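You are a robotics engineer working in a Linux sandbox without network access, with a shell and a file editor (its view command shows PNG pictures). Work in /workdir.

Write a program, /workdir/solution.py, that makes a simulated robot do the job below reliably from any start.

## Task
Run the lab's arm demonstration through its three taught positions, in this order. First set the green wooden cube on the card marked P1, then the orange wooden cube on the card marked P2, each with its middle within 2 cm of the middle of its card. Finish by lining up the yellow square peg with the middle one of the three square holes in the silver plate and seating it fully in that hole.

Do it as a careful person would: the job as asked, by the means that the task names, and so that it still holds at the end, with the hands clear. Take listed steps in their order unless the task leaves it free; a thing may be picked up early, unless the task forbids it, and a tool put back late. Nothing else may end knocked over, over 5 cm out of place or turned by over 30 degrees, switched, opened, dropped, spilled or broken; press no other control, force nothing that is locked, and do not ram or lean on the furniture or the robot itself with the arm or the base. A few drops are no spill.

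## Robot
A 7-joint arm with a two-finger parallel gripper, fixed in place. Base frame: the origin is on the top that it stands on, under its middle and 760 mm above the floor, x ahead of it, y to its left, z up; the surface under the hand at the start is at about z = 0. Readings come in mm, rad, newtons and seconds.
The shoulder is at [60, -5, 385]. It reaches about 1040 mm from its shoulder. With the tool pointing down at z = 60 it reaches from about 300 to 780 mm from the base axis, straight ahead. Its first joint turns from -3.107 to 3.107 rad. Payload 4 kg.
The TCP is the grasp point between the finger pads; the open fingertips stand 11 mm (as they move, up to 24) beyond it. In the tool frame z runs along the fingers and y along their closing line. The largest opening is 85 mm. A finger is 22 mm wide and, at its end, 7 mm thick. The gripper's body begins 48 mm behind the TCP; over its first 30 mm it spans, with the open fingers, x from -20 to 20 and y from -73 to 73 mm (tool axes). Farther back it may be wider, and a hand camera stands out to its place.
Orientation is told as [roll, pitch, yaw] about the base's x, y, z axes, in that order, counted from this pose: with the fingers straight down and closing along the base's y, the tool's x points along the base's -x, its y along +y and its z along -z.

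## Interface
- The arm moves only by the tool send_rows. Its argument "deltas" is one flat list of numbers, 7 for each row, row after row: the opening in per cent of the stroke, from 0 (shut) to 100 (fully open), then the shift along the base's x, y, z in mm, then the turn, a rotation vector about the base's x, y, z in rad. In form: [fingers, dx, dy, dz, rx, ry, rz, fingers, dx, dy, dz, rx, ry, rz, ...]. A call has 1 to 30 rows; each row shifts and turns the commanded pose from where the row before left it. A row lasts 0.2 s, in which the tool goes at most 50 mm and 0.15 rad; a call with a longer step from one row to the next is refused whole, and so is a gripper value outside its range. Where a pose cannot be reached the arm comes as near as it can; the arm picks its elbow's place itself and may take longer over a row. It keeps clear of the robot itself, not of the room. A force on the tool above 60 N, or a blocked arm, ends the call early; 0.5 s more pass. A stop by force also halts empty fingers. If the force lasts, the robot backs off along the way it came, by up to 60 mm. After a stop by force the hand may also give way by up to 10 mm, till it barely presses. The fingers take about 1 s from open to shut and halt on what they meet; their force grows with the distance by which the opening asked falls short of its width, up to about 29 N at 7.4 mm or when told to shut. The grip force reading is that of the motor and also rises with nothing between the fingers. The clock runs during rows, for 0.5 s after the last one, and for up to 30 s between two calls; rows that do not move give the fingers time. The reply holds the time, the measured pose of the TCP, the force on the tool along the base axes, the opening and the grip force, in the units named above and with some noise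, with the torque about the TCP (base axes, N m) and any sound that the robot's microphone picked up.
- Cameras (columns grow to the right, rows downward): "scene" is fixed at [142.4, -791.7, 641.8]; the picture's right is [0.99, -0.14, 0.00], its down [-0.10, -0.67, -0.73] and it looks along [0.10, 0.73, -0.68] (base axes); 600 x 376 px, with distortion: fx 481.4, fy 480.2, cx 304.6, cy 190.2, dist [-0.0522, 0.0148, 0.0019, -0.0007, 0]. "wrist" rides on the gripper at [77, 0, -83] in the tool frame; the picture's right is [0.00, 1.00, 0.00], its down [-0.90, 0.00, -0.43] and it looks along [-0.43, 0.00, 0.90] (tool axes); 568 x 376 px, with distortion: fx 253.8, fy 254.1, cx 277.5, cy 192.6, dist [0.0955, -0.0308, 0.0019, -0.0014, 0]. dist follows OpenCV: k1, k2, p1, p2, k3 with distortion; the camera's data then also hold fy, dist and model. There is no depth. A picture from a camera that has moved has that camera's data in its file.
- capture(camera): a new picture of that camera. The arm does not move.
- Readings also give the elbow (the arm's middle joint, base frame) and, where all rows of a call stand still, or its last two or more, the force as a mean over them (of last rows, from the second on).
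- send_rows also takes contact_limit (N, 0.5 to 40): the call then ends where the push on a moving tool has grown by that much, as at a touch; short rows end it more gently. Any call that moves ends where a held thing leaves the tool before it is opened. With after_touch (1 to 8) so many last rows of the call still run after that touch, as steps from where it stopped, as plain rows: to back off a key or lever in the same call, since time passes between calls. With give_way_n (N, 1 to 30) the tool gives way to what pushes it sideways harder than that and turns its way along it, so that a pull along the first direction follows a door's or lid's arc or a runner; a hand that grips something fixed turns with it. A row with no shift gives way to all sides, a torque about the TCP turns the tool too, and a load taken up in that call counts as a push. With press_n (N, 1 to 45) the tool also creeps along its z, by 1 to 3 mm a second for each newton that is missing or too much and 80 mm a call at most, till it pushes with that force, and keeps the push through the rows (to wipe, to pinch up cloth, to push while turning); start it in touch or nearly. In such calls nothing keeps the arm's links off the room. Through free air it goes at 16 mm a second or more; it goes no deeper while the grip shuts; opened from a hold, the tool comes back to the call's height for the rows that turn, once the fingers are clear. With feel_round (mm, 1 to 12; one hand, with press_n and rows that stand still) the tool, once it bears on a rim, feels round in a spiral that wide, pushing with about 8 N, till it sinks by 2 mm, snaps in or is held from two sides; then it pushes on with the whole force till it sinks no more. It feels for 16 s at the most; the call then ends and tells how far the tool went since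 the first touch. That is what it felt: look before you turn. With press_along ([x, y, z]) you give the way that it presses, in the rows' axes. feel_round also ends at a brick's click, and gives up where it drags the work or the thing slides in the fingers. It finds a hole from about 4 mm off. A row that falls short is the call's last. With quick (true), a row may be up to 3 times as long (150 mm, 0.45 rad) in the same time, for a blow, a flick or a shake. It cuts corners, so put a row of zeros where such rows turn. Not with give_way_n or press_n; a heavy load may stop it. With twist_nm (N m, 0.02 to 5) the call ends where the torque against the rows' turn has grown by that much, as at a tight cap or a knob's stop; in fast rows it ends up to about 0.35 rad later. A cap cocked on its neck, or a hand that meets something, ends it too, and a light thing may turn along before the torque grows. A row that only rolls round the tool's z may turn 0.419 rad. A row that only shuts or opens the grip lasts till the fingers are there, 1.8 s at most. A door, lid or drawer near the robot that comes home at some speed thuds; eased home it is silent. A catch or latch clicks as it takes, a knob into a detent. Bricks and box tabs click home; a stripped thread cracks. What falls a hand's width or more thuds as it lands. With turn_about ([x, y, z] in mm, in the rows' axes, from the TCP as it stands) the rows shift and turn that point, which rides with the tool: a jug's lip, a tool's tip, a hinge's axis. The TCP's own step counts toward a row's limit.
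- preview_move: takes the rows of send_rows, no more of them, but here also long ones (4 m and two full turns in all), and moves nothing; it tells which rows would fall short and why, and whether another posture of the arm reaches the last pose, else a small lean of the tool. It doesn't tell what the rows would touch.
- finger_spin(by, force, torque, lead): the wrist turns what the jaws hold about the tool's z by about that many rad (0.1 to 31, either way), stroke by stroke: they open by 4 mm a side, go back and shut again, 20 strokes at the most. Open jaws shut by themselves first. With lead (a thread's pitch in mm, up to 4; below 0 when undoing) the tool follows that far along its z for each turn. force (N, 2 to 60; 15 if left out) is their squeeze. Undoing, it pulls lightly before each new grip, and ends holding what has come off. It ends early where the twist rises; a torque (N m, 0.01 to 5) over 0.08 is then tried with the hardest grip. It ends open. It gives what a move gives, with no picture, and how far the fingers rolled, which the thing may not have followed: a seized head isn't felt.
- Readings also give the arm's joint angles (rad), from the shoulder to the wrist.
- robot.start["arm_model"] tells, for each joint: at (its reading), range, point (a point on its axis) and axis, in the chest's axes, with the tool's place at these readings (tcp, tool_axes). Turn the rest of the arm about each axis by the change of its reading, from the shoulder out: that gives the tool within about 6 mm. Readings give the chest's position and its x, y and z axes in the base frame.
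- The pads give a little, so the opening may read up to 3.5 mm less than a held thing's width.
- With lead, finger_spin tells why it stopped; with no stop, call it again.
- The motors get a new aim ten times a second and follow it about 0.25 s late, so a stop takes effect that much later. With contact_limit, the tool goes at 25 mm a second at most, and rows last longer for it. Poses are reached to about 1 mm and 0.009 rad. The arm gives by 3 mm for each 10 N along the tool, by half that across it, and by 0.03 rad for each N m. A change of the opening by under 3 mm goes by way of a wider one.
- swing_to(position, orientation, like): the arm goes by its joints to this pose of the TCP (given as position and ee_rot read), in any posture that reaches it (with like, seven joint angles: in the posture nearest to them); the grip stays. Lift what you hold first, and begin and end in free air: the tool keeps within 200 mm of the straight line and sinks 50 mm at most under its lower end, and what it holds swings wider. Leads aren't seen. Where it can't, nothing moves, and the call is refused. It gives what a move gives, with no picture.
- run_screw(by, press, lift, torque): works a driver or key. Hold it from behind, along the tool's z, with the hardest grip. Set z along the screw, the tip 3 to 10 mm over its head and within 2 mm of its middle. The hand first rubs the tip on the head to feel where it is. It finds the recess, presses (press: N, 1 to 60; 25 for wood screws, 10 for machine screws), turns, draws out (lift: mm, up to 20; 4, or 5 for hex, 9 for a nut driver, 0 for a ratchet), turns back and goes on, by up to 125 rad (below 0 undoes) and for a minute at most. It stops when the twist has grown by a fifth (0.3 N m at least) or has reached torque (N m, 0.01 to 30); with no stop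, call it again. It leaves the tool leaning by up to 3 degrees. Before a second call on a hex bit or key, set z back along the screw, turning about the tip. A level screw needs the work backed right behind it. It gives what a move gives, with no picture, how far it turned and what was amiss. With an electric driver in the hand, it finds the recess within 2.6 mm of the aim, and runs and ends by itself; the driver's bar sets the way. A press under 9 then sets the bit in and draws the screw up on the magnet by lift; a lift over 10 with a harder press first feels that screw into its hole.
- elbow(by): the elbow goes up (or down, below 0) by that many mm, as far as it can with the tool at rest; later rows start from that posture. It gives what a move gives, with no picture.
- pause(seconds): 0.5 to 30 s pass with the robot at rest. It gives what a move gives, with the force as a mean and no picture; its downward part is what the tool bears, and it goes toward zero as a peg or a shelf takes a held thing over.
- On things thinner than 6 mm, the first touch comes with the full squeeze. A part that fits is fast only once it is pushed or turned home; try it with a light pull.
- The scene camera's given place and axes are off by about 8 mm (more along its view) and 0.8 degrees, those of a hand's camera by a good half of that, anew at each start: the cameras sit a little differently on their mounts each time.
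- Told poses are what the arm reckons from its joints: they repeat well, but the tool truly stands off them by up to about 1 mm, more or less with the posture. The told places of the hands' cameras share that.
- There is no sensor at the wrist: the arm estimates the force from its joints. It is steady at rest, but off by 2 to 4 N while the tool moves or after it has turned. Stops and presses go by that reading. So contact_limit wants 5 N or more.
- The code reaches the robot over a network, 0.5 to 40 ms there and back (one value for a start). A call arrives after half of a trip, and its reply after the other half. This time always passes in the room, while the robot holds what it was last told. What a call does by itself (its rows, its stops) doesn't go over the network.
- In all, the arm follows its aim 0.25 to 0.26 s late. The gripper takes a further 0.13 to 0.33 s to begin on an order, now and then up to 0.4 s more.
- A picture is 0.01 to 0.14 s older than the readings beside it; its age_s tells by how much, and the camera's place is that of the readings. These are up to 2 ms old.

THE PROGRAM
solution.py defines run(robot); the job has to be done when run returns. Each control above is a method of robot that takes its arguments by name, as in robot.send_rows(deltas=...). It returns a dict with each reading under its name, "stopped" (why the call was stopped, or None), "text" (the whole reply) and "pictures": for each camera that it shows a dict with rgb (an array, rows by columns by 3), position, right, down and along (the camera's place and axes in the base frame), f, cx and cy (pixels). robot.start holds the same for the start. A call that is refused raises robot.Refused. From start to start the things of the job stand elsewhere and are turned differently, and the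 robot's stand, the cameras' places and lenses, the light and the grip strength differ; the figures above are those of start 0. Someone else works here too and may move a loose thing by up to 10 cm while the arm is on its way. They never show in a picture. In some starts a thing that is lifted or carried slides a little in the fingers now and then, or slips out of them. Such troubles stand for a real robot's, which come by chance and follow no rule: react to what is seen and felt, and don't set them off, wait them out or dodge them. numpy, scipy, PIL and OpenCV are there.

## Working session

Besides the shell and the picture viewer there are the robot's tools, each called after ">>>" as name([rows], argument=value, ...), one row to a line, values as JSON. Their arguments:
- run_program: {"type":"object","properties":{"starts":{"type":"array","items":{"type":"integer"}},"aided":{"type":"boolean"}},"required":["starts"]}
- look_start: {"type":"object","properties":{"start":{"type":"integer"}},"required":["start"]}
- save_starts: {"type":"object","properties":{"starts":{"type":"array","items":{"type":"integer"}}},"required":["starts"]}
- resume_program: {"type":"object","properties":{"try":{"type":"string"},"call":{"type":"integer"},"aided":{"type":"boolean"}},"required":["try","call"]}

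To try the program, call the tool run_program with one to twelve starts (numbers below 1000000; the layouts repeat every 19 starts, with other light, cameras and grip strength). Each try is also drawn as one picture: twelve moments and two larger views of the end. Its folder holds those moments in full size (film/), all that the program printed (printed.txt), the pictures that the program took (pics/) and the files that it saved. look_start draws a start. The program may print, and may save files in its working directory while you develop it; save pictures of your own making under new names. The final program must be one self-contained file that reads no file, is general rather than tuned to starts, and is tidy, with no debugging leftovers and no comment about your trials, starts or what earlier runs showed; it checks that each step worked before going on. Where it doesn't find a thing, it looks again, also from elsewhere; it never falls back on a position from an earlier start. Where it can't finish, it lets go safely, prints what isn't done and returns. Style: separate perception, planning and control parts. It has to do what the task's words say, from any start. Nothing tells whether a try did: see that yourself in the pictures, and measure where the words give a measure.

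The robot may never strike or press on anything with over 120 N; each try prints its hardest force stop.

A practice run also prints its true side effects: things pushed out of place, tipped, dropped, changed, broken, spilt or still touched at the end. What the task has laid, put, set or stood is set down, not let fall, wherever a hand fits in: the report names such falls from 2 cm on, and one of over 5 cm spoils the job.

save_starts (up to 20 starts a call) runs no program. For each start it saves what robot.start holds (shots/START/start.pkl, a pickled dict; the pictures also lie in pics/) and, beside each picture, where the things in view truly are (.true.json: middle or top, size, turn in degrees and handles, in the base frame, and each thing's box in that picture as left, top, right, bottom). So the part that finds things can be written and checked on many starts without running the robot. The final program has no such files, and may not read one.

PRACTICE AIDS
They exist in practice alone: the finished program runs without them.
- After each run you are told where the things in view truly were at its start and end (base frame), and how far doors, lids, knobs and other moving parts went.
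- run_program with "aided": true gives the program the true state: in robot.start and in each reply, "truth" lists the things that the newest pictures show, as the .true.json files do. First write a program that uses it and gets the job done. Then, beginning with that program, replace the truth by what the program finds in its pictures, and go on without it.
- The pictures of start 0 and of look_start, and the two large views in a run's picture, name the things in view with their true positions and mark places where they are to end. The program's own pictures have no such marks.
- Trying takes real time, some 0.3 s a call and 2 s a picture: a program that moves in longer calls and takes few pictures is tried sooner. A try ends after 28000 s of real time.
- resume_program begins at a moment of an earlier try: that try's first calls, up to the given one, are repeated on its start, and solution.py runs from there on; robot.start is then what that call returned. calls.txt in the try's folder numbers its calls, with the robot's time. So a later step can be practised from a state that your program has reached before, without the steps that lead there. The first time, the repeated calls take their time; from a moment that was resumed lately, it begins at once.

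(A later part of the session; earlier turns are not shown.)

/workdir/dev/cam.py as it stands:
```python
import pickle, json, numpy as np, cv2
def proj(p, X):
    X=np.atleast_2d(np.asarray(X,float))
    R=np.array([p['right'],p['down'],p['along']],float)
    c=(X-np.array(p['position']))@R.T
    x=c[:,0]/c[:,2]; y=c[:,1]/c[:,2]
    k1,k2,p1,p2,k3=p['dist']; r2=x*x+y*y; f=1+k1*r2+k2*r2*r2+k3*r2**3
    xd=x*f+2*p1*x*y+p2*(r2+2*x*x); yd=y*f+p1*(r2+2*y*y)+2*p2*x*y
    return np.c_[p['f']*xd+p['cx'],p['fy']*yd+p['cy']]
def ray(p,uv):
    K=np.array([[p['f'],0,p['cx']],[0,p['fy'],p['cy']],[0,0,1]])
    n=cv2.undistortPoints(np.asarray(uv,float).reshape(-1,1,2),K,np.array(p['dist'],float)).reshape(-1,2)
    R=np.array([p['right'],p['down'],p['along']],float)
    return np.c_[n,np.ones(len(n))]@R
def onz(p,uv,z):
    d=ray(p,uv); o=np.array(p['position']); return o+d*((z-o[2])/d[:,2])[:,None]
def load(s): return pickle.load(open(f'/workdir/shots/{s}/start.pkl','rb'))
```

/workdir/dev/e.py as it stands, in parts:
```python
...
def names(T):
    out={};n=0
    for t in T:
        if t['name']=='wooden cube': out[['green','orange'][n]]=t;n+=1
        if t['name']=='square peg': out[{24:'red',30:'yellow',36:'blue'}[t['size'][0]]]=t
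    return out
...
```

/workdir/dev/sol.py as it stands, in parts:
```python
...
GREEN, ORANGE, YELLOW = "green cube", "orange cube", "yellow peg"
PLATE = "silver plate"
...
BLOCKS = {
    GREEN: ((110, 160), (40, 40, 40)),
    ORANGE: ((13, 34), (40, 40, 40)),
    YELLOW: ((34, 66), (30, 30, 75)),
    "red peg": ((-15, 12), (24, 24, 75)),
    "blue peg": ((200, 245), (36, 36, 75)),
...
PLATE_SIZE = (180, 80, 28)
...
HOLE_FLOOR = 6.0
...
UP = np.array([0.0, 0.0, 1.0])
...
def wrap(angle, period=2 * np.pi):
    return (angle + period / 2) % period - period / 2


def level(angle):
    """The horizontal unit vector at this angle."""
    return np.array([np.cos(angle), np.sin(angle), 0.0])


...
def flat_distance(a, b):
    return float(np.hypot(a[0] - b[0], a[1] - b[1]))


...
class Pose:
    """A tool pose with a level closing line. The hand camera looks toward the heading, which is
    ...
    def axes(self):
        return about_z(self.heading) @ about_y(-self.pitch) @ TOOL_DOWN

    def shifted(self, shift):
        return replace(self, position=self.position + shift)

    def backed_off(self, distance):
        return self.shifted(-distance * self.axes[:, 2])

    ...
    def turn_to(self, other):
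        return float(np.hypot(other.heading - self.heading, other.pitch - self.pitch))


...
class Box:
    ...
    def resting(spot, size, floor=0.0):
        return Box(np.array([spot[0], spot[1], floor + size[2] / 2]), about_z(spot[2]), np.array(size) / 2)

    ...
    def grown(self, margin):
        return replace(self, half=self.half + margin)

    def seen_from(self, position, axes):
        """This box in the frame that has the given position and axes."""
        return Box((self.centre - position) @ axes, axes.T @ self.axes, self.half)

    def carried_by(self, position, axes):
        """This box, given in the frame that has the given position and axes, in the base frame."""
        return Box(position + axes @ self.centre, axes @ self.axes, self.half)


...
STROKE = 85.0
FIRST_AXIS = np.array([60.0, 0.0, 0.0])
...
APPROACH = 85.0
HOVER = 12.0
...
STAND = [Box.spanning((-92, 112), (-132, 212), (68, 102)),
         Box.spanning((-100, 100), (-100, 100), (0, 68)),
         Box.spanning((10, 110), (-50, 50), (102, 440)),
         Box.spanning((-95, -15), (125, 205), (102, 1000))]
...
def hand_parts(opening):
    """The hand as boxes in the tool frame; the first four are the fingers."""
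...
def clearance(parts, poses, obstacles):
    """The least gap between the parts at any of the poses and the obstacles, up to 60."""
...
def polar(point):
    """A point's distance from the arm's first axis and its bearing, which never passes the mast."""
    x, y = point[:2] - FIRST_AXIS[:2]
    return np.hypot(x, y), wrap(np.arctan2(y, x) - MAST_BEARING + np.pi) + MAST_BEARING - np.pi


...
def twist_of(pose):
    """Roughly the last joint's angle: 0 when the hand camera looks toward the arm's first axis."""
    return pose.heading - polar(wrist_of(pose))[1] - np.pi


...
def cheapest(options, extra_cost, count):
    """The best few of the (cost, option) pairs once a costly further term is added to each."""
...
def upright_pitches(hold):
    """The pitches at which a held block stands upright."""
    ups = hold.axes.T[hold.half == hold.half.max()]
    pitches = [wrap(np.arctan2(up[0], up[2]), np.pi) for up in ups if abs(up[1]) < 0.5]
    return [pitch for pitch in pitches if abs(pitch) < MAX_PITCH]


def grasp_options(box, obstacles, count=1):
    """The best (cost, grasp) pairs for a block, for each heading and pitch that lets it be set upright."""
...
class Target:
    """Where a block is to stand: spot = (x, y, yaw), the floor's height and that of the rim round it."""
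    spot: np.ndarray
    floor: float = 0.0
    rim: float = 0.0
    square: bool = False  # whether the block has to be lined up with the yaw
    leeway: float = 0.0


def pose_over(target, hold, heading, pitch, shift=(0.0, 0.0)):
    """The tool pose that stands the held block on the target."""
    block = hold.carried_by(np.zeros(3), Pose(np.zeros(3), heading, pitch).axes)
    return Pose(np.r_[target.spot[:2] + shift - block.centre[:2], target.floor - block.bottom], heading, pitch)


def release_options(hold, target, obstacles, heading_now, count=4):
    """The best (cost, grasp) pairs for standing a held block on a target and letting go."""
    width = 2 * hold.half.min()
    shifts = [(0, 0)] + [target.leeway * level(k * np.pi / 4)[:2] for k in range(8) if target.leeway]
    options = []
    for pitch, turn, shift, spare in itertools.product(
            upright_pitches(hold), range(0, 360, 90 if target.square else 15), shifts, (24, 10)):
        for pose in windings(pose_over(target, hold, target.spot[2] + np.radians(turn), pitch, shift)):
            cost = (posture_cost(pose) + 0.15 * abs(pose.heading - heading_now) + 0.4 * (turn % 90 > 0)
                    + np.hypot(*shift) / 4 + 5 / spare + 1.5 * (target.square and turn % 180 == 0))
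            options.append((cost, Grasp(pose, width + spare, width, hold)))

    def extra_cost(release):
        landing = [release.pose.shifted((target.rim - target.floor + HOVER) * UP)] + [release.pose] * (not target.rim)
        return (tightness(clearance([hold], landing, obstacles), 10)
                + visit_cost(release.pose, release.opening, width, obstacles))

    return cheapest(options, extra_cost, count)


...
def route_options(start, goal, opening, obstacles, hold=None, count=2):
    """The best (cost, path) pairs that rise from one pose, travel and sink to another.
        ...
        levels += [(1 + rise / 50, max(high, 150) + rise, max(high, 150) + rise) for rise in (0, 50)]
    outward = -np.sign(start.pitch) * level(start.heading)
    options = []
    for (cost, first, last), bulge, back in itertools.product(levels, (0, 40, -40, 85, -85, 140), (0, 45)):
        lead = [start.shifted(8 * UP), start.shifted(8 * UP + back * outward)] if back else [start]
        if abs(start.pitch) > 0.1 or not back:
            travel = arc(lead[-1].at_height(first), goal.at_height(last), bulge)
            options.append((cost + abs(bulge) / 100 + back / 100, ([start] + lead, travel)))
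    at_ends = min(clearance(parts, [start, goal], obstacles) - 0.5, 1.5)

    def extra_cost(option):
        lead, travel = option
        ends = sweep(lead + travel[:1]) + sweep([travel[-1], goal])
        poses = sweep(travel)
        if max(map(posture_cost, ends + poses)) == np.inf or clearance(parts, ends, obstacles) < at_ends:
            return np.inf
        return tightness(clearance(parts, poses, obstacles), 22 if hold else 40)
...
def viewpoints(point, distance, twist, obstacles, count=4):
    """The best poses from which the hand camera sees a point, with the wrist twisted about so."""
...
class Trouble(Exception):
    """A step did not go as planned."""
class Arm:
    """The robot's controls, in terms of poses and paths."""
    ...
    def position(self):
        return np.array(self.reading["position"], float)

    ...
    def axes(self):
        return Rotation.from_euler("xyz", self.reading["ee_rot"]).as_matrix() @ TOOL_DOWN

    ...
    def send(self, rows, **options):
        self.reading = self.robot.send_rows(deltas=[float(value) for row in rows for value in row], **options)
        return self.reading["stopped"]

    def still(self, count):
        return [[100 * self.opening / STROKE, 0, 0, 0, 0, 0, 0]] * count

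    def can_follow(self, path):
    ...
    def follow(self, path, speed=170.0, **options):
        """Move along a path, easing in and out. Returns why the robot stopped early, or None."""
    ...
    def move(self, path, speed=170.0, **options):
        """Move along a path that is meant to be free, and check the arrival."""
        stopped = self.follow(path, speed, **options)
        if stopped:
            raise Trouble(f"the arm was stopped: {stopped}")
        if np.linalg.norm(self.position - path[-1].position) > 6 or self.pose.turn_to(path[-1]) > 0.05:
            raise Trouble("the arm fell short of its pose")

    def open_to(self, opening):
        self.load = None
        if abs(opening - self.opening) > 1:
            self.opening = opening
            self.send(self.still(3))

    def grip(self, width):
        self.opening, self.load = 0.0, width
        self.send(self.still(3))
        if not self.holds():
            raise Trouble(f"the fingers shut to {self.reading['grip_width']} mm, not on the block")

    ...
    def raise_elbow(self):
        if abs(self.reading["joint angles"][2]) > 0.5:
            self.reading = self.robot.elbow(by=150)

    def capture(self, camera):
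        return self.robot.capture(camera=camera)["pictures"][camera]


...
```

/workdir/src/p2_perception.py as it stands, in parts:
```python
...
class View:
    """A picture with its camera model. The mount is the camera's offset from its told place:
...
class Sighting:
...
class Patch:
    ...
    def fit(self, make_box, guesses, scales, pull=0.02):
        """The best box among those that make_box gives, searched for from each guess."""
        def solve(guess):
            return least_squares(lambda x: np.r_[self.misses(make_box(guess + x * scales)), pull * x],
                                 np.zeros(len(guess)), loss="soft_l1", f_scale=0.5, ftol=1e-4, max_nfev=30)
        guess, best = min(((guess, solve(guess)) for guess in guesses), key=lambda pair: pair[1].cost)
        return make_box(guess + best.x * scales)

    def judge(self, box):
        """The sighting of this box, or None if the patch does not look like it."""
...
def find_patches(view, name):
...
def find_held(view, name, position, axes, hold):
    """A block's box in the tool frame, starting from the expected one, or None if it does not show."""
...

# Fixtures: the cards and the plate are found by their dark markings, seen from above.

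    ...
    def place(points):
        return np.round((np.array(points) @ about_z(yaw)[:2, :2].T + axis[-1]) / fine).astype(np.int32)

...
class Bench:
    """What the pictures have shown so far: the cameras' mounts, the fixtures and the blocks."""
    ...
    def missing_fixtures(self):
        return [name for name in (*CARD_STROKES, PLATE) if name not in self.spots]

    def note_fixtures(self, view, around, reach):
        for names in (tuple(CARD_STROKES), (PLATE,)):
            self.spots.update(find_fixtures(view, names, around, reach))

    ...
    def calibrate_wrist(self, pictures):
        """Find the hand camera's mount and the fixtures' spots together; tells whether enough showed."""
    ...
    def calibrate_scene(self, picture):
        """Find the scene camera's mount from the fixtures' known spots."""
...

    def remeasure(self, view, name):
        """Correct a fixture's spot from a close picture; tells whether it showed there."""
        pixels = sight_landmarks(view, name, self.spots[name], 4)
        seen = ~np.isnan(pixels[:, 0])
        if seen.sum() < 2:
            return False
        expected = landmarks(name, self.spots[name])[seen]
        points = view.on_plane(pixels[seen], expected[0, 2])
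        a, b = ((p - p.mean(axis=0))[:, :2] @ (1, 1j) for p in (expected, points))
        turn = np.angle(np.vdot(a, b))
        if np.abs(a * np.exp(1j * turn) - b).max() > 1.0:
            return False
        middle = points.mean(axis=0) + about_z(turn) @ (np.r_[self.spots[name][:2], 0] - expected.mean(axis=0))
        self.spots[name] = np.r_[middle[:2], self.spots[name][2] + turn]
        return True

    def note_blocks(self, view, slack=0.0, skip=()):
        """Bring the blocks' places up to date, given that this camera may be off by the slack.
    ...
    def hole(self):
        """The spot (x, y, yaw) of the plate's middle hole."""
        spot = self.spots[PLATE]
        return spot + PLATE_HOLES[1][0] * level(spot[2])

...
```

```bash
cd /workdir/src; python3 - <<'E'
s=open('p3_planning.py').read()
s=s.replace("at_ends = min(clearance(parts, [start, goal], obstacles) - 0.5, 1.5)","at_ends = min(clearance(parts, [start], obstacles) - 0.5, 1.5)")
s=s.replace('''    """The tool pose that stands the held block on the target."""
    block = hold.carried_by(np.zeros(3), Pose(np.zeros(3), heading, pitch).axes)
''','''    """The tool pose with about this heading that stands the held block on the target."""
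    if target.square:
        side = Pose(np.zeros(3), heading, pitch).axes @ hold.axes[:, np.abs(hold.axes[1]).argmax()]
        heading -= wrap(np.arctan2(side[1], side[0]) - target.spot[2], np.pi / 2)
    block = hold.carried_by(np.zeros(3), Pose(np.zeros(3), heading, pitch).axes)
''')
s=s.replace('''    leeway: float = 0.0

''','''    leeway: float = 0.0

    def hover(self, pose):
        return pose.shifted((self.rim - self.floor + HOVER) * UP)

''',1)
s=s.replace("landing = [release.pose.shifted((target.rim - target.floor + HOVER) * UP)] +","landing = [target.hover(release.pose)] +")
s=s.replace("    for pitch, turn, shift, spare in itertools.product(\n            upright_pitches(hold), range","    pitches = [pitch for pitch in upright_pitches(hold) if abs(pitch) < 0.45 or not target.square]\n    for pitch, turn, shift, spare in itertools.product(\n            pitches, range")
s+='''
def is_near(pose, other):
    return np.linalg.norm(pose.position - other.position) < 25 and pose.turn_to(other) < 0.22


def carry_plans(start, hold, target, obstacles):
    """Ways to bring a held block to hover over a target, best first, as (path, release)."""
    plans = []
    for cost, release in release_options(hold, target, obstacles, start.heading):
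        hover = target.hover(release.pose)
        if is_near(start, hover):
            plans.append((cost - 1, [hover], release))
        else:
            plans += [(cost + more, path, release)
                      for more, path in route_options(start, hover, release.width, obstacles, hold)]
    return [plan[1:] for plan in sorted(plans, key=lambda plan: plan[0])]


def pick_plans(start, box, target, obstacles):
    """Ways to come to a block, with a grasp that also suits the target, best first, as
    (path to the stand-off pose, grasp, the way on to the target)."""
    def release_cost(grasp):
        options = release_options(grasp.hold, target, obstacles, grasp.pose.heading, 1)
        return options[0][0] if options else np.inf

    grasps = [(cost + 0.1 * start.turn_to(grasp.pose) + 0.7 * (not is_near(start, grasp.pose.backed_off(APPROACH))), grasp)
              for cost, grasp in grasp_options(box, obstacles)]
    for _, grasp in cheapest(grasps, release_cost, 12):
        stand_off = grasp.pose.backed_off(APPROACH)
        routes = [(0, [stand_off])] if is_near(start, stand_off) else route_options(
            start, stand_off, STROKE, obstacles + [box], count=1)
        for (_, path), (onward, release) in itertools.product(
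                routes, carry_plans(grasp.pose, grasp.hold, target, obstacles)[:2] if routes else []):
            yield path, grasp, onward + [release.pose]

'''
open('p3_planning.py','w').write(s)
s=open('p2_perception.py').read()
s=s.replace('''# Fixtures: the cards and''','''def find_peg_top(view, hole):
    """The height of the top of the yellow peg if it stands in the hole, else None."""
    side, _, length = BLOCKS[YELLOW][1]

    def make_box(x):
        return Box.resting(hole + (x[0], x[1], 0), (side, side, x[2] - PLATE_SIZE[2] + 1), PLATE_SIZE[2] - 1)

    for patch in find_patches(view, YELLOW):
        sighting = patch.judge(patch.fit(make_box, [np.array([0, 0, length + 10.0])], np.array([0.1, 0.1, 1]), pull=0.05))
        if sighting and flat_distance(sighting.box.centre, hole) < 4:
            return sighting.box.top
    return None


# Fixtures: the cards and''')
open('p2_perception.py','w').write(s)
E
cat > p5_task.py <<'E'

# ---------------------------------------------------------------------------------------------
# Task
# ---------------------------------------------------------------------------------------------

ATTEMPTS = 6
SCENE_SLACK = 5.0
ON_CARD = 13.0


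class Demonstration:
    def __init__(self, robot):
        self.arm = Arm(robot)
        self.bench = Bench()

    def obstacles(self, *but):
        return STAND + self.bench.obstacles(but)

    # Looking

    def look(self, camera="wrist", skip=()):
        """Take a picture and note the blocks in it. Returns the view and the blocks that it shows."""
        view = self.bench.view(camera, self.arm.capture(camera))
        return view, self.bench.note_blocks(view, SCENE_SLACK if camera == "scene" else 0.0, skip)

    def go_to_see(self, point, distance, twist):
        """Bring the hand camera to see a point; tells whether there was a way."""
        for pose in viewpoints(np.r_[point[:2], 0], distance, twist, self.obstacles()):
            for _, path in route_options(self.arm.pose, pose, STROKE, self.obstacles(), count=1):
                if self.arm.can_follow(path):
                    self.arm.open_to(STROKE)
                    self.arm.move(path)
                    return True
        return False

    def tour(self):
        """Take the hand camera round the table, yielding the point that it faces at each stop."""
        here = polar(self.arm.position)[1]
        stops = [(bearing, 330, twist) for bearing, twist in ((-45, 1.3), (-45, -1.3), (-90, 0.0))]
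        stops += [(bearing, 230, 0.0) for bearing in (-10, -140, -180)]
        for bearing, radius, twist in sorted(stops, key=lambda stop: abs(np.radians(stop[0]) - here)):
            point = FIRST_AXIS + radius * level(np.radians(bearing))
            if self.go_to_see(point, 340, twist):
                yield point

    def survey(self):
        """Find the cards and the plate, calibrate both cameras on them, and find the blocks."""
        scene = self.arm.capture("scene")
        self.bench.note_fixtures(View(scene), FIRST_AXIS + (80, -180, 0), 520)
        tour = self.tour()
        while self.bench.missing_fixtures():
            point = next(tour, None)
            if point is None:
                raise Trouble("not found: " + ", ".join(self.bench.missing_fixtures()))
            self.bench.note_fixtures(View(self.arm.capture("wrist")), point, 300)
        plate, cards = self.bench.spots[PLATE], (self.bench.spots["P1"] + self.bench.spots["P2"]) / 2
        middle = (plate + cards) / 2
        pictures = []
        for point, distance, twist in ((middle, 310, -1.5), (plate, 220, -1.5), (cards, 240, 0.0), (middle, 290, 1.4)):
            if self.go_to_see(point, distance, twist):
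                pictures.append(self.arm.capture("wrist"))
                self.bench.note_fixtures(View(pictures[-1]), point, 190 if point is middle else 80)
        if not self.bench.calibrate_wrist(pictures):
            self.bench.spots.clear()
            raise Trouble("the cards and the plate did not show well enough")
        self.bench.calibrate_scene(scene)
        self.bench.note_blocks(self.bench.view("scene", scene), SCENE_SLACK)
        for picture in pictures:
            self.bench.note_blocks(self.bench.view("wrist", picture))

    def search(self, name):
        """Find a block that is not known or not where it was, looking first round its last place."""
        last = self.bench.blocks.pop(name, None)
        if name in self.look("scene")[1]:
            return
        stops = (twist for twist in (0.0, 1.5, -1.5) if last and self.go_to_see(last.box.centre, 260, twist))
        for _ in itertools.chain(stops, self.tour()):
            if name in self.look()[1] or name in self.look("scene")[1]:
                return
        raise Trouble(f"the {name} was not found")

    # Handling

    def plan_pick(self, name, target):
        for _ in range(2):
            plans = pick_plans(self.arm.pose, self.bench.blocks[name].box, target, self.obstacles(name))
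            for path, grasp, onward in plans:
                if self.arm.can_follow(path + [grasp.pose] + onward):
                    return path, grasp
            self.arm.raise_elbow()
        return None

    def pick_up(self, name, choose_target):
        """Come to a block, looking until it is seen to be where the hand is about to grasp, and
        grip it. Returns its box in the tool frame and the target that the grasp suits."""
        just_seen = False
        for _ in range(10):
            if name not in self.bench.blocks:
                self.search(name)
            for target in choose_target():
                plan = self.plan_pick(name, target)
                if plan:
                    break
            else:
                raise Trouble(f"there is no clear way to move the {name}")
            path, grasp = plan
            if not (just_seen and len(path) == 1):
                self.arm.open_to(STROKE)
                self.arm.move(path)
                just_seen = name in self.look()[1]
                if not just_seen:
                    self.search(name)
                continue
            planned = self.bench.blocks[name].box
            self.arm.open_to(grasp.opening)
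            self.arm.move(path + [grasp.pose.backed_off(35)], speed=70)
            self.arm.move([grasp.pose], speed=25, contact_limit=10)
            hold = planned.seen_from(self.arm.position, self.arm.axes)
            view = self.bench.view("wrist", self.arm.capture("wrist"))
            if shows_colour(view, name, planned):
                self.arm.grip(grasp.width)
                self.bench.blocks.pop(name)
                return replace(hold, centre=hold.centre * (1, 0, 1), axes=squared_by_pads(hold.axes)), target
            self.arm.move([grasp.pose.backed_off(APPROACH)], speed=70)
            just_seen = name in self.look()[1]
            if not just_seen:
                self.search(name)
        raise Trouble(f"the {name} could not be approached")

    def carry(self, name, hold, target):
        """Bring a held block to hover over the target, checking how it sits in the fingers.
        Returns the release that sets it there."""
        self.look("scene", skip=[name])
        arrived = False
        for _ in range(5):
            plans = carry_plans(self.arm.pose, hold, target(), self.obstacles(name, *[PLATE] * 0))
            plan = next((plan for plan in plans if self.arm.can_follow(plan[0] + [plan[1].pose])), None)
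            if plan is None:
                raise Trouble(f"there is no clear way to carry the {name}")
            path, release = plan
            if arrived and len(path) == 1:
                return release
            self.arm.move(path, speed=120)
            view, _ = self.look(skip=[name])
            measured = find_held(view, name, self.arm.position, self.arm.axes, hold)
            print("held", name, hold.centre.round(2), measured and (measured.centre.round(2), np.degrees(Rotation.from_matrix(measured.axes @ hold.axes.T).as_rotvec()).round(2)))
            hold = measured or hold
            if target().square:
                before = self.bench.hole()
                print("remeasure", self.bench.remeasure(view, PLATE), ((self.bench.hole() - before) * (1, 1, 57.3)).round(2))
            arrived = True
        raise Trouble(f"the {name} does not stay still in the fingers")

    def let_go(self, release):
        self.arm.open_to(release.opening)
        self.arm.move([self.arm.pose.backed_off(APPROACH)], speed=80)
        self.arm.open_to(STROKE)

    def set_down(self, name, hold, target):
        release = self.carry(name, hold, lambda: target)
        self.arm.move([release.pose.shifted(6 * UP)], speed=25)
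        stopped = self.arm.follow([release.pose.shifted(-6 * UP)], speed=6, contact_limit=6)
        print("touch", stopped, self.arm.position - release.pose.position, self.arm.reading["ft_force"])
        placed = release.hold.carried_by(self.arm.position, self.arm.axes)
        self.let_go(release)
        self.bench.blocks[name] = Sighting(Box.resting((*placed.centre[:2], release.pose.heading), BLOCKS[name][1]), 0, 1, 10)

    def insert(self, hold):
        release = self.carry(YELLOW, hold, self.hole_target)
        seat = release.pose
        depth = PLATE_SIZE[2] - HOLE_FLOOR
        self.arm.move([seat.shifted((depth + 4) * UP)], speed=20)
        print("above", (self.arm.position - seat.position).round(2), self.arm.reading["ee_rot"], wrap(seat.heading), seat.pitch, self.arm.reading["ft_force"])
        stopped = self.arm.follow([seat.shifted(-3 * UP)], speed=8, contact_limit=7)
        print("down", stopped, (self.arm.position - seat.position).round(2), self.arm.reading["ft_force"])
        self.arm.send(self.arm.still(5), press_n=15, feel_round=4, press_along=[0, 0, -1])
        print("feel", (self.arm.position - seat.position).round(2), self.arm.reading["text"])
        self.let_go(release)

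    # Steps

    def card_target(self, card):
        return Target(self.bench.spots[card], leeway=6.0)

    def hole_target(self):
        return Target(self.bench.hole(), HOLE_FLOOR, PLATE_SIZE[2], square=True)

    def place_cube(self, name, card):
        hold, target = self.pick_up(name, lambda: [self.card_target(card)])
        self.set_down(name, hold, target)
        seen = self.look()[1].get(name)
        print(name, "off by", seen and flat_distance(seen.box.centre, self.bench.spots[card]))

    def seat_peg(self):
        hold, target = self.pick_up(YELLOW, lambda: [self.hole_target()])
        self.insert(hold)
        print("top", find_peg_top(self.look(skip=[YELLOW])[0], self.bench.hole()))


def squared_by_pads(axes):
    """A block's axes in the tool frame once the flat pads have turned it square to them."""
    side = axes[:, np.abs(axes[1]).argmax()]
    return Rotation.from_rotvec(np.cross(side * np.sign(side[1]), (0, 1, 0))).as_matrix() @ axes


def shows_colour(view, name, box):
    silhouette, _ = view.silhouette(box.grown(-2))
    mask = sum((patch.mask for patch in find_patches(view, name)), np.zeros(view.shape, bool)) > 0
    print("shows", (silhouette & mask).sum() / silhouette.sum(), (silhouette & ~view.covered).sum() / silhouette.sum())
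    return (silhouette & mask).sum() > 0.4 * silhouette.sum() and (silhouette & ~view.covered).sum() < 0.1 * silhouette.sum()


def run(robot):
    demonstration = Demonstration(robot)
    demonstration.survey()
    demonstration.place_cube(GREEN, "P1")
    demonstration.place_cube(ORANGE, "P2")
    demonstration.seat_peg()
E
cat > ../dev/wrap.py <<'E'


_run = run
def run(robot):
    import builtins, pickle, time, traceback
    log = open("log.txt", "w"); rec = []; state = {"n": 0, "t": 0}
    np.set_printoptions(suppress=True, linewidth=200)
    globals()["print"] = lambda *a: (builtins.print(f"[{state['n']} {state['t']:.0f}s]", *a, file=log), log.flush())
    def short(T):
        T = T["things"] if isinstance(T, dict) else T
        return [(t["name"][-4:], t["centre"], t["yaw"], t["tilt"]) for t in T if t["name"] in ("wooden cube", "square peg")]
    class Spy:
        start = robot.start; Refused = robot.Refused
        def __getattr__(self, name):
            def call(**kw):
                r = getattr(robot, name)(**kw); state["n"] += 1; state["t"] = r.get("t", state["t"])
                rec.append((name, kw, r))
                if name == "preview_move" and "every row" not in r["text"]: print("   preview:", r["text"][:170])
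                if name in ("send_rows", "elbow", "swing_to"):
                    extra = [l for l in r["text"].split("\n") if l.split(":")[0] not in ("t", "position", "ee_rot", "ft_force", "mean force", "torque", "grip_width", "gripper_force", "joint angles", "elbow", "chest position", "chest axes", "joints allow a turn about the tool's z of")]
                    print("      .", name, len(kw.get("deltas", [])) // 7, r["position"], r["ee_rot"], r["grip_width"], r["ft_force"], r["joint angles"], *extra)
                if name == "capture" and "truth" in r:
                    now = {(a, tuple(b), c, d) for a, b, c, d in short(r["truth"])}
                    if now - state.get("seen", set()): print("   truth", sorted(now - state.get("seen", set())))
                    state["seen"] = state.get("seen", set()) | now
                return r
            return call
    t0 = time.process_time()
    try: _run(Spy())
    except Exception: print(traceback.format_exc()); builtins.print("EXCEPTION", traceback.format_exc()[-300:])
    print("cpu", round(time.process_time() - t0))
    pickle.dump((robot.start, rec), open("rec.pkl", "wb"))
E
cat > ../dev/build.sh <<'E'
cd /workdir/src; cat p[0-9]_*.py > /workdir/dev/sol.py
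if [ "$1" = dev ]; then cat /workdir/dev/sol.py /workdir/dev/wrap.py > /workdir/solution.py; fi
if [ "$1" = final ]; then cp /workdir/dev/sol.py /workdir/solution.py; fi
E
python3 - <<'E'
s=open('/workdir/src/p5_task.py').read()
s=s.replace("self.obstacles(name, *[PLATE] * 0)","self.obstacles(name)")
open('/workdir/src/p5_task.py','w').write(s)
E
sh ../dev/build.sh dev; cd ../dev; cat > t5.py <<'E'
import time,json
from sol import *
from cam import load
from e import names
np.set_printoptions(suppress=True,linewidth=150)
M={'green':GREEN,'orange':ORANGE,'yellow':YELLOW,'red':'red peg','blue':'blue peg'}
def layout(s):
    T={};F={}
    for k in (s,s+19):
        for c in ('scene','wrist'):
            TT=json.load(open(f'/workdir/shots/{k}/pics/000_{c}.true.json'))['things']; T.update(names(TT)); F.update({t['name']:t for t in TT})
    B=Bench()
    for n,k in (('P1','first taught point'),('P2','second taught point'),(PLATE,'medium square hole')):
        B.spots[n]=np.r_[F[k]['top'][:2],-np.pi/4]+(4*level(-np.pi/4) if n==PLATE else 0)
    for k,t in T.items(): B.blocks[M[k]]=Sighting(Box.resting([*t['centre'][:2],np.radians(t['yaw'])],BLOCKS[M[k]][1]),0,1,1)
    return B
if __name__=='__main__':
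  for s in range(19):
    B=layout(s); start=Pose(np.array([200,-350,200.]),3.4); out=[]
    for name,target in ((GREEN,Target(B.spots['P1'],leeway=6)),(ORANGE,Target(B.spots['P2'],leeway=6)),(YELLOW,Target(B.hole(),6,28,True))):
        t0=time.time(); obs=STAND+B.obstacles([name])
        plan=next(pick_plans(start,B.blocks[name].box,target,obs),None)
        if not plan: out.append('NONE'); continue
        path,g,on=plan
        gap=min(clearance(hand_parts(g.opening),[g.pose.backed_off(d) for d in (0,20,40)],obs),60)
        out.append('p%3.0f tw%4.1f o%2.0f gap%2.0f h%3.0f %.1fs'%(np.degrees(g.pose.pitch),twist_of(g.pose),g.opening,gap,max(p.position[2] for p in on)-g.pose.position[2],time.time()-t0))
        B.blocks[name]=Sighting(g.hold.carried_by(on[-1].position,on[-1].axes),0,1,1); start=on[-1].backed_off(85)
    print(s,' | '.join(out))
E
python3 t5.py
```

```text
0 p 24 tw-0.3 o70 gap23 h 18 3.0s | p  0 tw 1.0 o58 gap13 h 63 1.9s | p  0 tw-0.3 o60 gap29 h 60 0.4s
1 p-32 tw-2.8 o70 gap20 h 18 1.6s | p  0 tw 0.4 o70 gap18 h 98 1.9s | p  0 tw-0.4 o60 gap22 h 60 0.6s
2 p  8 tw 0.1 o70 gap28 h 18 1.2s | p  0 tw 1.1 o70 gap26 h 18 1.7s | p  0 tw-0.6 o60 gap51 h 60 0.4s
3 p 24 tw-0.1 o70 gap23 h 18 2.6s | p  0 tw-0.6 o70 gap57 h 18 1.5s | p  0 tw 0.8 o60 gap42 h 60 0.6s
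4 p 16 tw 0.2 o70 gap29 h 18 3.2s | p  0 tw-1.6 o70 gap24 h 98 1.7s | p  0 tw-1.1 o60 gap18 h 60 0.6s
5 p  8 tw 0.4 o70 gap53 h 18 1.0s | p  0 tw-0.2 o70 gap17 h 18 1.5s | p  0 tw-0.2 o60 gap37 h 60 0.4s
6 p 24 tw 0.3 o70 gap60 h 18 2.9s | p  0 tw-1.4 o70 gap32 h 98 1.7s | p  0 tw-0.5 o60 gap17 h 60 0.8s
7 p 24 tw 0.1 o70 gap11 h 18 3.2s | p  0 tw 0.9 o70 gap17 h 98 1.6s | p  0 tw 1.6 o60 gap18 h 60 0.8s
8 p 16 tw 0.1 o70 gap26 h 18 2.3s | p 16 tw-0.2 o70 gap20 h 18 1.6s | p  8 tw 0.5 o60 gap52 h 60 0.5s
9 p -8 tw 0.3 o70 gap16 h 18 1.4s | p  0 tw 1.4 o70 gap27 h 63 1.7s | p  0 tw-1.6 o60 gap28 h 60 0.4s
10 p  8 tw 0.3 o70 gap55 h 18 1.4s | p  0 tw-1.0 o70 gap15 h 63 1.7s | p  0 tw 0.5 o60 gap15 h 60 0.5s
11 p  8 tw-0.6 o70 gap45 h 18 1.0s | p  0 tw-1.4 o70 gap31 h 18 1.6s | p  0 tw 0.2 o60 gap20 h 60 0.7s
12 p 24 tw-0.2 o70 gap24 h 18 2.4s | p  8 tw-0.4 o70 gap10 h 38 2.4s | p  0 tw 0.7 o60 gap22 h 60 0.7s
13 p-32 tw 2.8 o70 gap 7 h 18 2.1s | p  0 tw 0.2 o70 gap57 h 18 1.3s | p  0 tw-1.0 o60 gap14 h 60 0.9s
14 p  8 tw-0.1 o70 gap35 h 18 1.2s | p  0 tw 1.3 o70 gap32 h 18 1.2s | p -8 tw 0.5 o60 gap16 h 60 0.8s
15 p  8 tw-0.1 o70 gap22 h 18 1.3s | p  8 tw-0.2 o70 gap20 h 18 1.2s | p  0 tw-0.7 o60 gap22 h 60 0.4s
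16 p 24 tw 0.3 o70 gap49 h 18 2.5s | p  0 tw 0.7 o70 gap33 h 18 1.3s | p  0 tw-0.3 o60 gap31 h 60 0.4s
17 p 24 tw 0.4 o70 gap23 h 18 1.8s | p  0 tw-1.2 o70 gap20 h 63 1.5s | p  0 tw 0.4 o60 gap12 h 60 0.7s
18 p 24 tw 0.5 o70 gap23 h 18 1.6s | p  0 tw-0.4 o70 gap32 h 18 1.5s | p  0 tw 0.1 o60 gap22 h 60 0.6s
```

>>> run_program(starts=[0,2,13], aided=true)

```text
start 0: the program ran to its end; ended at 98 s after 57 calls; force stops 0; side effects: cube is still touched; picture: runs/009_start0/film.png
truly, at the start (base frame, mm): wooden cube middle [192.0, -57.0, 20.0], turned -145.0 degrees; first taught point top [74.0, -265.0, 0.0], turned -45.0 degrees; wooden cube middle [302.0, -323.0, 20.0], turned -85.0 degrees; second taught point top [145.0, -336.0, 0.0], turned -45.0 degrees; square peg middle [375.0, -355.0, 38.0], turned 116.0 degrees; medium square hole top [280.0, -421.0, 6.0], turned -45.0 degrees; square peg middle [494.0, -305.0, 38.0], turned -40.0 degrees; square peg middle [395.0, -206.0, 38.0], turned -54.0 degrees; cross screwdriver middle [678.0, -263.0, 15.0], turned -25.0 degrees; power supply case middle [726.0, -32.0, 105.0], turned -45.0 degrees; hex key middle [579.0, -341.0, 3.0], turned 35.0 degrees; teaching arm upper jaw middle [782.0, -145.0, 101.0], slid to 0.0 (shut 0.0, open 11.0); teaching arm wrist middle [842.0, -205.0, 149.0], turned to -0.0 degrees (shut -5.0, open 80.0); teaching arm lower jaw middle [803.0, -166.0, 69.0], slid to -0.0 (shut 0.0, open 11.0); console power switch middle [519.0, -548.0, 61.0], turned to 0.0 degrees (shut 0.0, open 90.0)
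truly, at the end (base frame, mm): wooden cube middle [73.0, -264.0, 20.0], turned 135.0 degrees; first taught point top [74.0, -265.0, 0.0], turned -45.0 degrees; wooden cube middle [145.0, -334.0, 20.0], turned -135.0 degrees; second taught point top [145.0, -336.0, 0.0], turned -45.0 degrees; square peg middle [375.0, -355.0, 38.0], turned 116.0 degrees; medium square hole top [280.0, -421.0, 6.0], turned -45.0 degrees; square peg middle [395.0, -206.0, 38.0], turned -54.0 degrees; square peg middle [494.0, -305.0, 38.0], turned -40.0 degrees; console power switch middle [519.0, -548.0, 61.0], turned to 0.0 degrees (shut 0.0, open 90.0); hex key middle [579.0, -341.0, 3.0], turned 35.0 degrees
truly, parts that move: teaching arm upper jaw slides from 0 (shut) to 11 (open) mm: 0 at the start, 0 to 0 on the way, 0 at the end; teaching arm wrist turns from -5 (shut) to 80 (open) degrees: -0 at the start, -0 to -0 on the way, -0 at the end; teaching arm lower jaw slides from 0 (shut) to 11 (open) mm: -0 at the start, -0 to -0 on the way, -0 at the end; console power switch turns from 0 (shut) to 90 (open) degrees: 0 at the start, 0 to 0 on the way, 0 at the end; servo button slides from 0 (shut) to 4 (open) mm: -0 at the start, -0 to -0 on the way, -0 at the end; joint selector turns from -68 (shut) to 68 (open) degrees: -67.5 at the start, -67.5 to -67.5 on the way, -67.5 at the end; flywheel guard turns from 0 (shut) to 92 (open) degrees: -0 at the start, -0 to -0 on the way, -0 at the end; flywheel turns from 0 (shut) to 360 (open) degrees: 0 at the start, 0 to 0 on the way, 0 at the end
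EXCEPTION se = self.carry(name, hold, lambda: target)
  File "solution.py", line 1256, in carry
    self.arm.move(path, speed=120)
    ~~~~~~~~~~~~~^^^^^^^^^^^^^^^^^
  File "solution.py", line 1074, in move
    raise Trouble("the arm fell short of its pose")
<run_path>.Trouble: the arm fell short of its pose

start 2: the program ran to its end; ended at 34 s after 20 calls; force stops 0; side effects: cube is still touched; picture: runs/009_start2/film.png
truly, at the start (base frame, mm): wooden cube middle [168.0, -266.0, 20.0], turned -60.0 degrees; first taught point top [74.0, -265.0, 0.0], turned -45.0 degrees; wooden cube middle [297.0, -280.0, 20.0], turned 12.0 degrees; second taught point top [145.0, -336.0, 0.0], turned -45.0 degrees; square peg middle [392.0, -310.0, 38.0], turned -169.0 degrees; medium square hole top [280.0, -421.0, 6.0], turned -45.0 degrees; square peg middle [434.0, -167.0, 38.0], turned -54.0 degrees; square peg middle [533.0, -266.0, 38.0], turned -40.0 degrees; power supply case middle [726.0, -32.0, 105.0], turned -45.0 degrees; teaching arm upper jaw middle [782.0, -145.0, 101.0], slid to 0.0 (shut 0.0, open 11.0); cross screwdriver middle [717.0, -223.0, 15.0], turned -25.0 degrees; hex key middle [618.0, -301.0, 3.0], turned 35.0 degrees; teaching arm wrist middle [842.0, -205.0, 149.0], turned to -0.0 degrees (shut -5.0, open 80.0); teaching arm lower jaw middle [803.0, -166.0, 69.0], slid to -0.0 (shut 0.0, open 11.0); whiteboard middle [385.0, 301.0, 249.0], turned -45.0 degrees
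truly, at the end (base frame, mm): wooden cube middle [224.0, -234.0, 20.0], turned -58.0 degrees; first taught point top [74.0, -265.0, 0.0], turned -45.0 degrees; wooden cube middle [297.0, -280.0, 20.0], turned 12.0 degrees; second taught point top [145.0, -336.0, 0.0], turned -45.0 degrees; square peg middle [392.0, -310.0, 38.0], turned -169.0 degrees; medium square hole top [280.0, -421.0, 6.0], turned -45.0 degrees; square peg middle [434.0, -167.0, 38.0], turned -54.0 degrees; square peg middle [533.0, -266.0, 38.0], turned -40.0 degrees; servo button middle [465.0, -595.0, 54.0], slid to -0.0 (shut 0.0, open 4.0); console power switch middle [519.0, -548.0, 61.0], turned to 0.0 degrees (shut 0.0, open 90.0)
truly, parts that move: teaching arm upper jaw slides from 0 (shut) to 11 (open) mm: 0 at the start, 0 to 0 on the way, 0 at the end; teaching arm wrist turns from -5 (shut) to 80 (open) degrees: -0 at the start, -0 to -0 on the way, -0 at the end; teaching arm lower jaw slides from 0 (shut) to 11 (open) mm: -0 at the start, -0 to -0 on the way, -0 at the end; servo button slides from 0 (shut) to 4 (open) mm: -0 at the start, -0 to -0 on the way, -0 at the end; console power switch turns from 0 (shut) to 90 (open) degrees: 0 at the start, 0 to 0 on the way, 0 at the end; upright button slides from 0 (shut) to 4 (open) mm: -0 at the start, -0 to -0 on the way, -0 at the end; joint selector turns from -68 (shut) to 68 (open) degrees: -67.5 at the start, -67.5 to -67.5 on the way, -67.5 at the end; run button slides from 0 (shut) to 4 (open) mm: -0 at the start, -0 to -0 on the way, -0 at the end
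EXCEPTION ^^^^^^^^^^^^^^^
  File "solution.py", line 1072, in move
    raise Trouble(f"the arm was stopped: {stopped}")
<run_path>.Trouble: the arm was stopped: stopped in row 5: the force on the tool changed by as much as was asked; the commanded pose now lies on the row's line, as far along as the tool got

start 13: the program ran to its end; ended at 86 s after 57 calls; force stops 0; side effects: none; picture: runs/009_start13/film.png
truly, at the start (base frame, mm): wooden cube middle [50.0, -176.0, 20.0], turned -135.0 degrees; first taught point top [74.0, -265.0, 0.0], turned -45.0 degrees; wooden cube middle [221.0, -250.0, 20.0], turned -136.0 degrees; second taught point top [145.0, -336.0, 0.0], turned -45.0 degrees; square peg middle [395.0, -272.0, 38.0], turned -97.0 degrees; medium square hole top [280.0, -421.0, 6.0], turned -45.0 degrees; servo button middle [465.0, -595.0, 54.0], slid to -0.0 (shut 0.0, open 4.0); console power switch middle [519.0, -549.0, 61.0], turned to 0.0 degrees (shut 0.0, open 90.0); square peg middle [477.0, -322.0, 38.0], turned -40.0 degrees; square peg middle [378.0, -223.0, 38.0], turned -54.0 degrees; upright button middle [501.0, -632.0, 54.0], slid to -0.0 (shut 0.0, open 4.0); joint selector middle [568.0, -603.0, 61.0], turned to -67.5 degrees (shut -68.0, open 68.0); run button middle [537.0, -668.0, 54.0], slid to -0.0 (shut 0.0, open 4.0); hex key middle [561.0, -358.0, 3.0], turned 35.0 degrees; marker pen middle [354.0, -778.0, 9.0], turned -45.0 degrees; park button middle [574.0, -704.0, 54.0], slid to -0.0 (shut 0.0, open 4.0)
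truly, at the end (base frame, mm): wooden cube middle [74.0, -264.0, 20.0], turned -135.0 degrees; first taught point top [74.0, -265.0, 0.0], turned -45.0 degrees; wooden cube middle [136.0, -327.0, 20.0], turned -135.0 degrees; second taught point top [145.0, -336.0, 0.0], turned -45.0 degrees; square peg middle [395.0, -272.0, 38.0], turned -97.0 degrees; medium square hole top [280.0, -421.0, 6.0], turned -45.0 degrees; square peg middle [378.0, -223.0, 38.0], turned -54.0 degrees; square peg middle [477.0, -322.0, 38.0], turned -40.0 degrees; servo button middle [465.0, -595.0, 54.0], slid to -0.0 (shut 0.0, open 4.0); console power switch middle [519.0, -549.0, 61.0], turned to 0.0 degrees (shut 0.0, open 90.0); hex key middle [561.0, -358.0, 3.0], turned 35.0 degrees; upright button middle [501.0, -632.0, 54.0], slid to -0.0 (shut 0.0, open 4.0)
truly, parts that move: servo button slides from 0 (shut) to 4 (open) mm: -0 at the start, -0 to -0 on the way, -0 at the end; console power switch turns from 0 (shut) to 90 (open) degrees: 0 at the start, 0 to 0 on the way, 0 at the end; upright button slides from 0 (shut) to 4 (open) mm: -0 at the start, -0 to -0 on the way, -0 at the end; joint selector turns from -68 (shut) to 68 (open) degrees: -67.5 at the start, -67.5 to -67.5 on the way, -67.5 at the end; run button slides from 0 (shut) to 4 (open) mm: -0 at the start, -0 to -0 on the way, -0 at the end; park button slides from 0 (shut) to 4 (open) mm: -0 at the start, -0 to -0 on the way, -0 at the end; jog minus button slides from 0 (shut) to 4 (open) mm: -0 at the start, -0 to -0 on the way, -0 at the end
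EXCEPTION ", line 1269, in let_go
    self.arm.move([self.arm.pose.backed_off(APPROACH)], speed=80)
    ~~~~~~~~~~~~~^^^^^^^^^^^^^^^^^^^^^^^^^^^^^^^^^^^^^^^^^^^^^^^^
  File "solution.py", line 1074, in move
    raise Trouble("the arm fell short of its pose")
<run_path>.Trouble: the arm fell short of its pose
```

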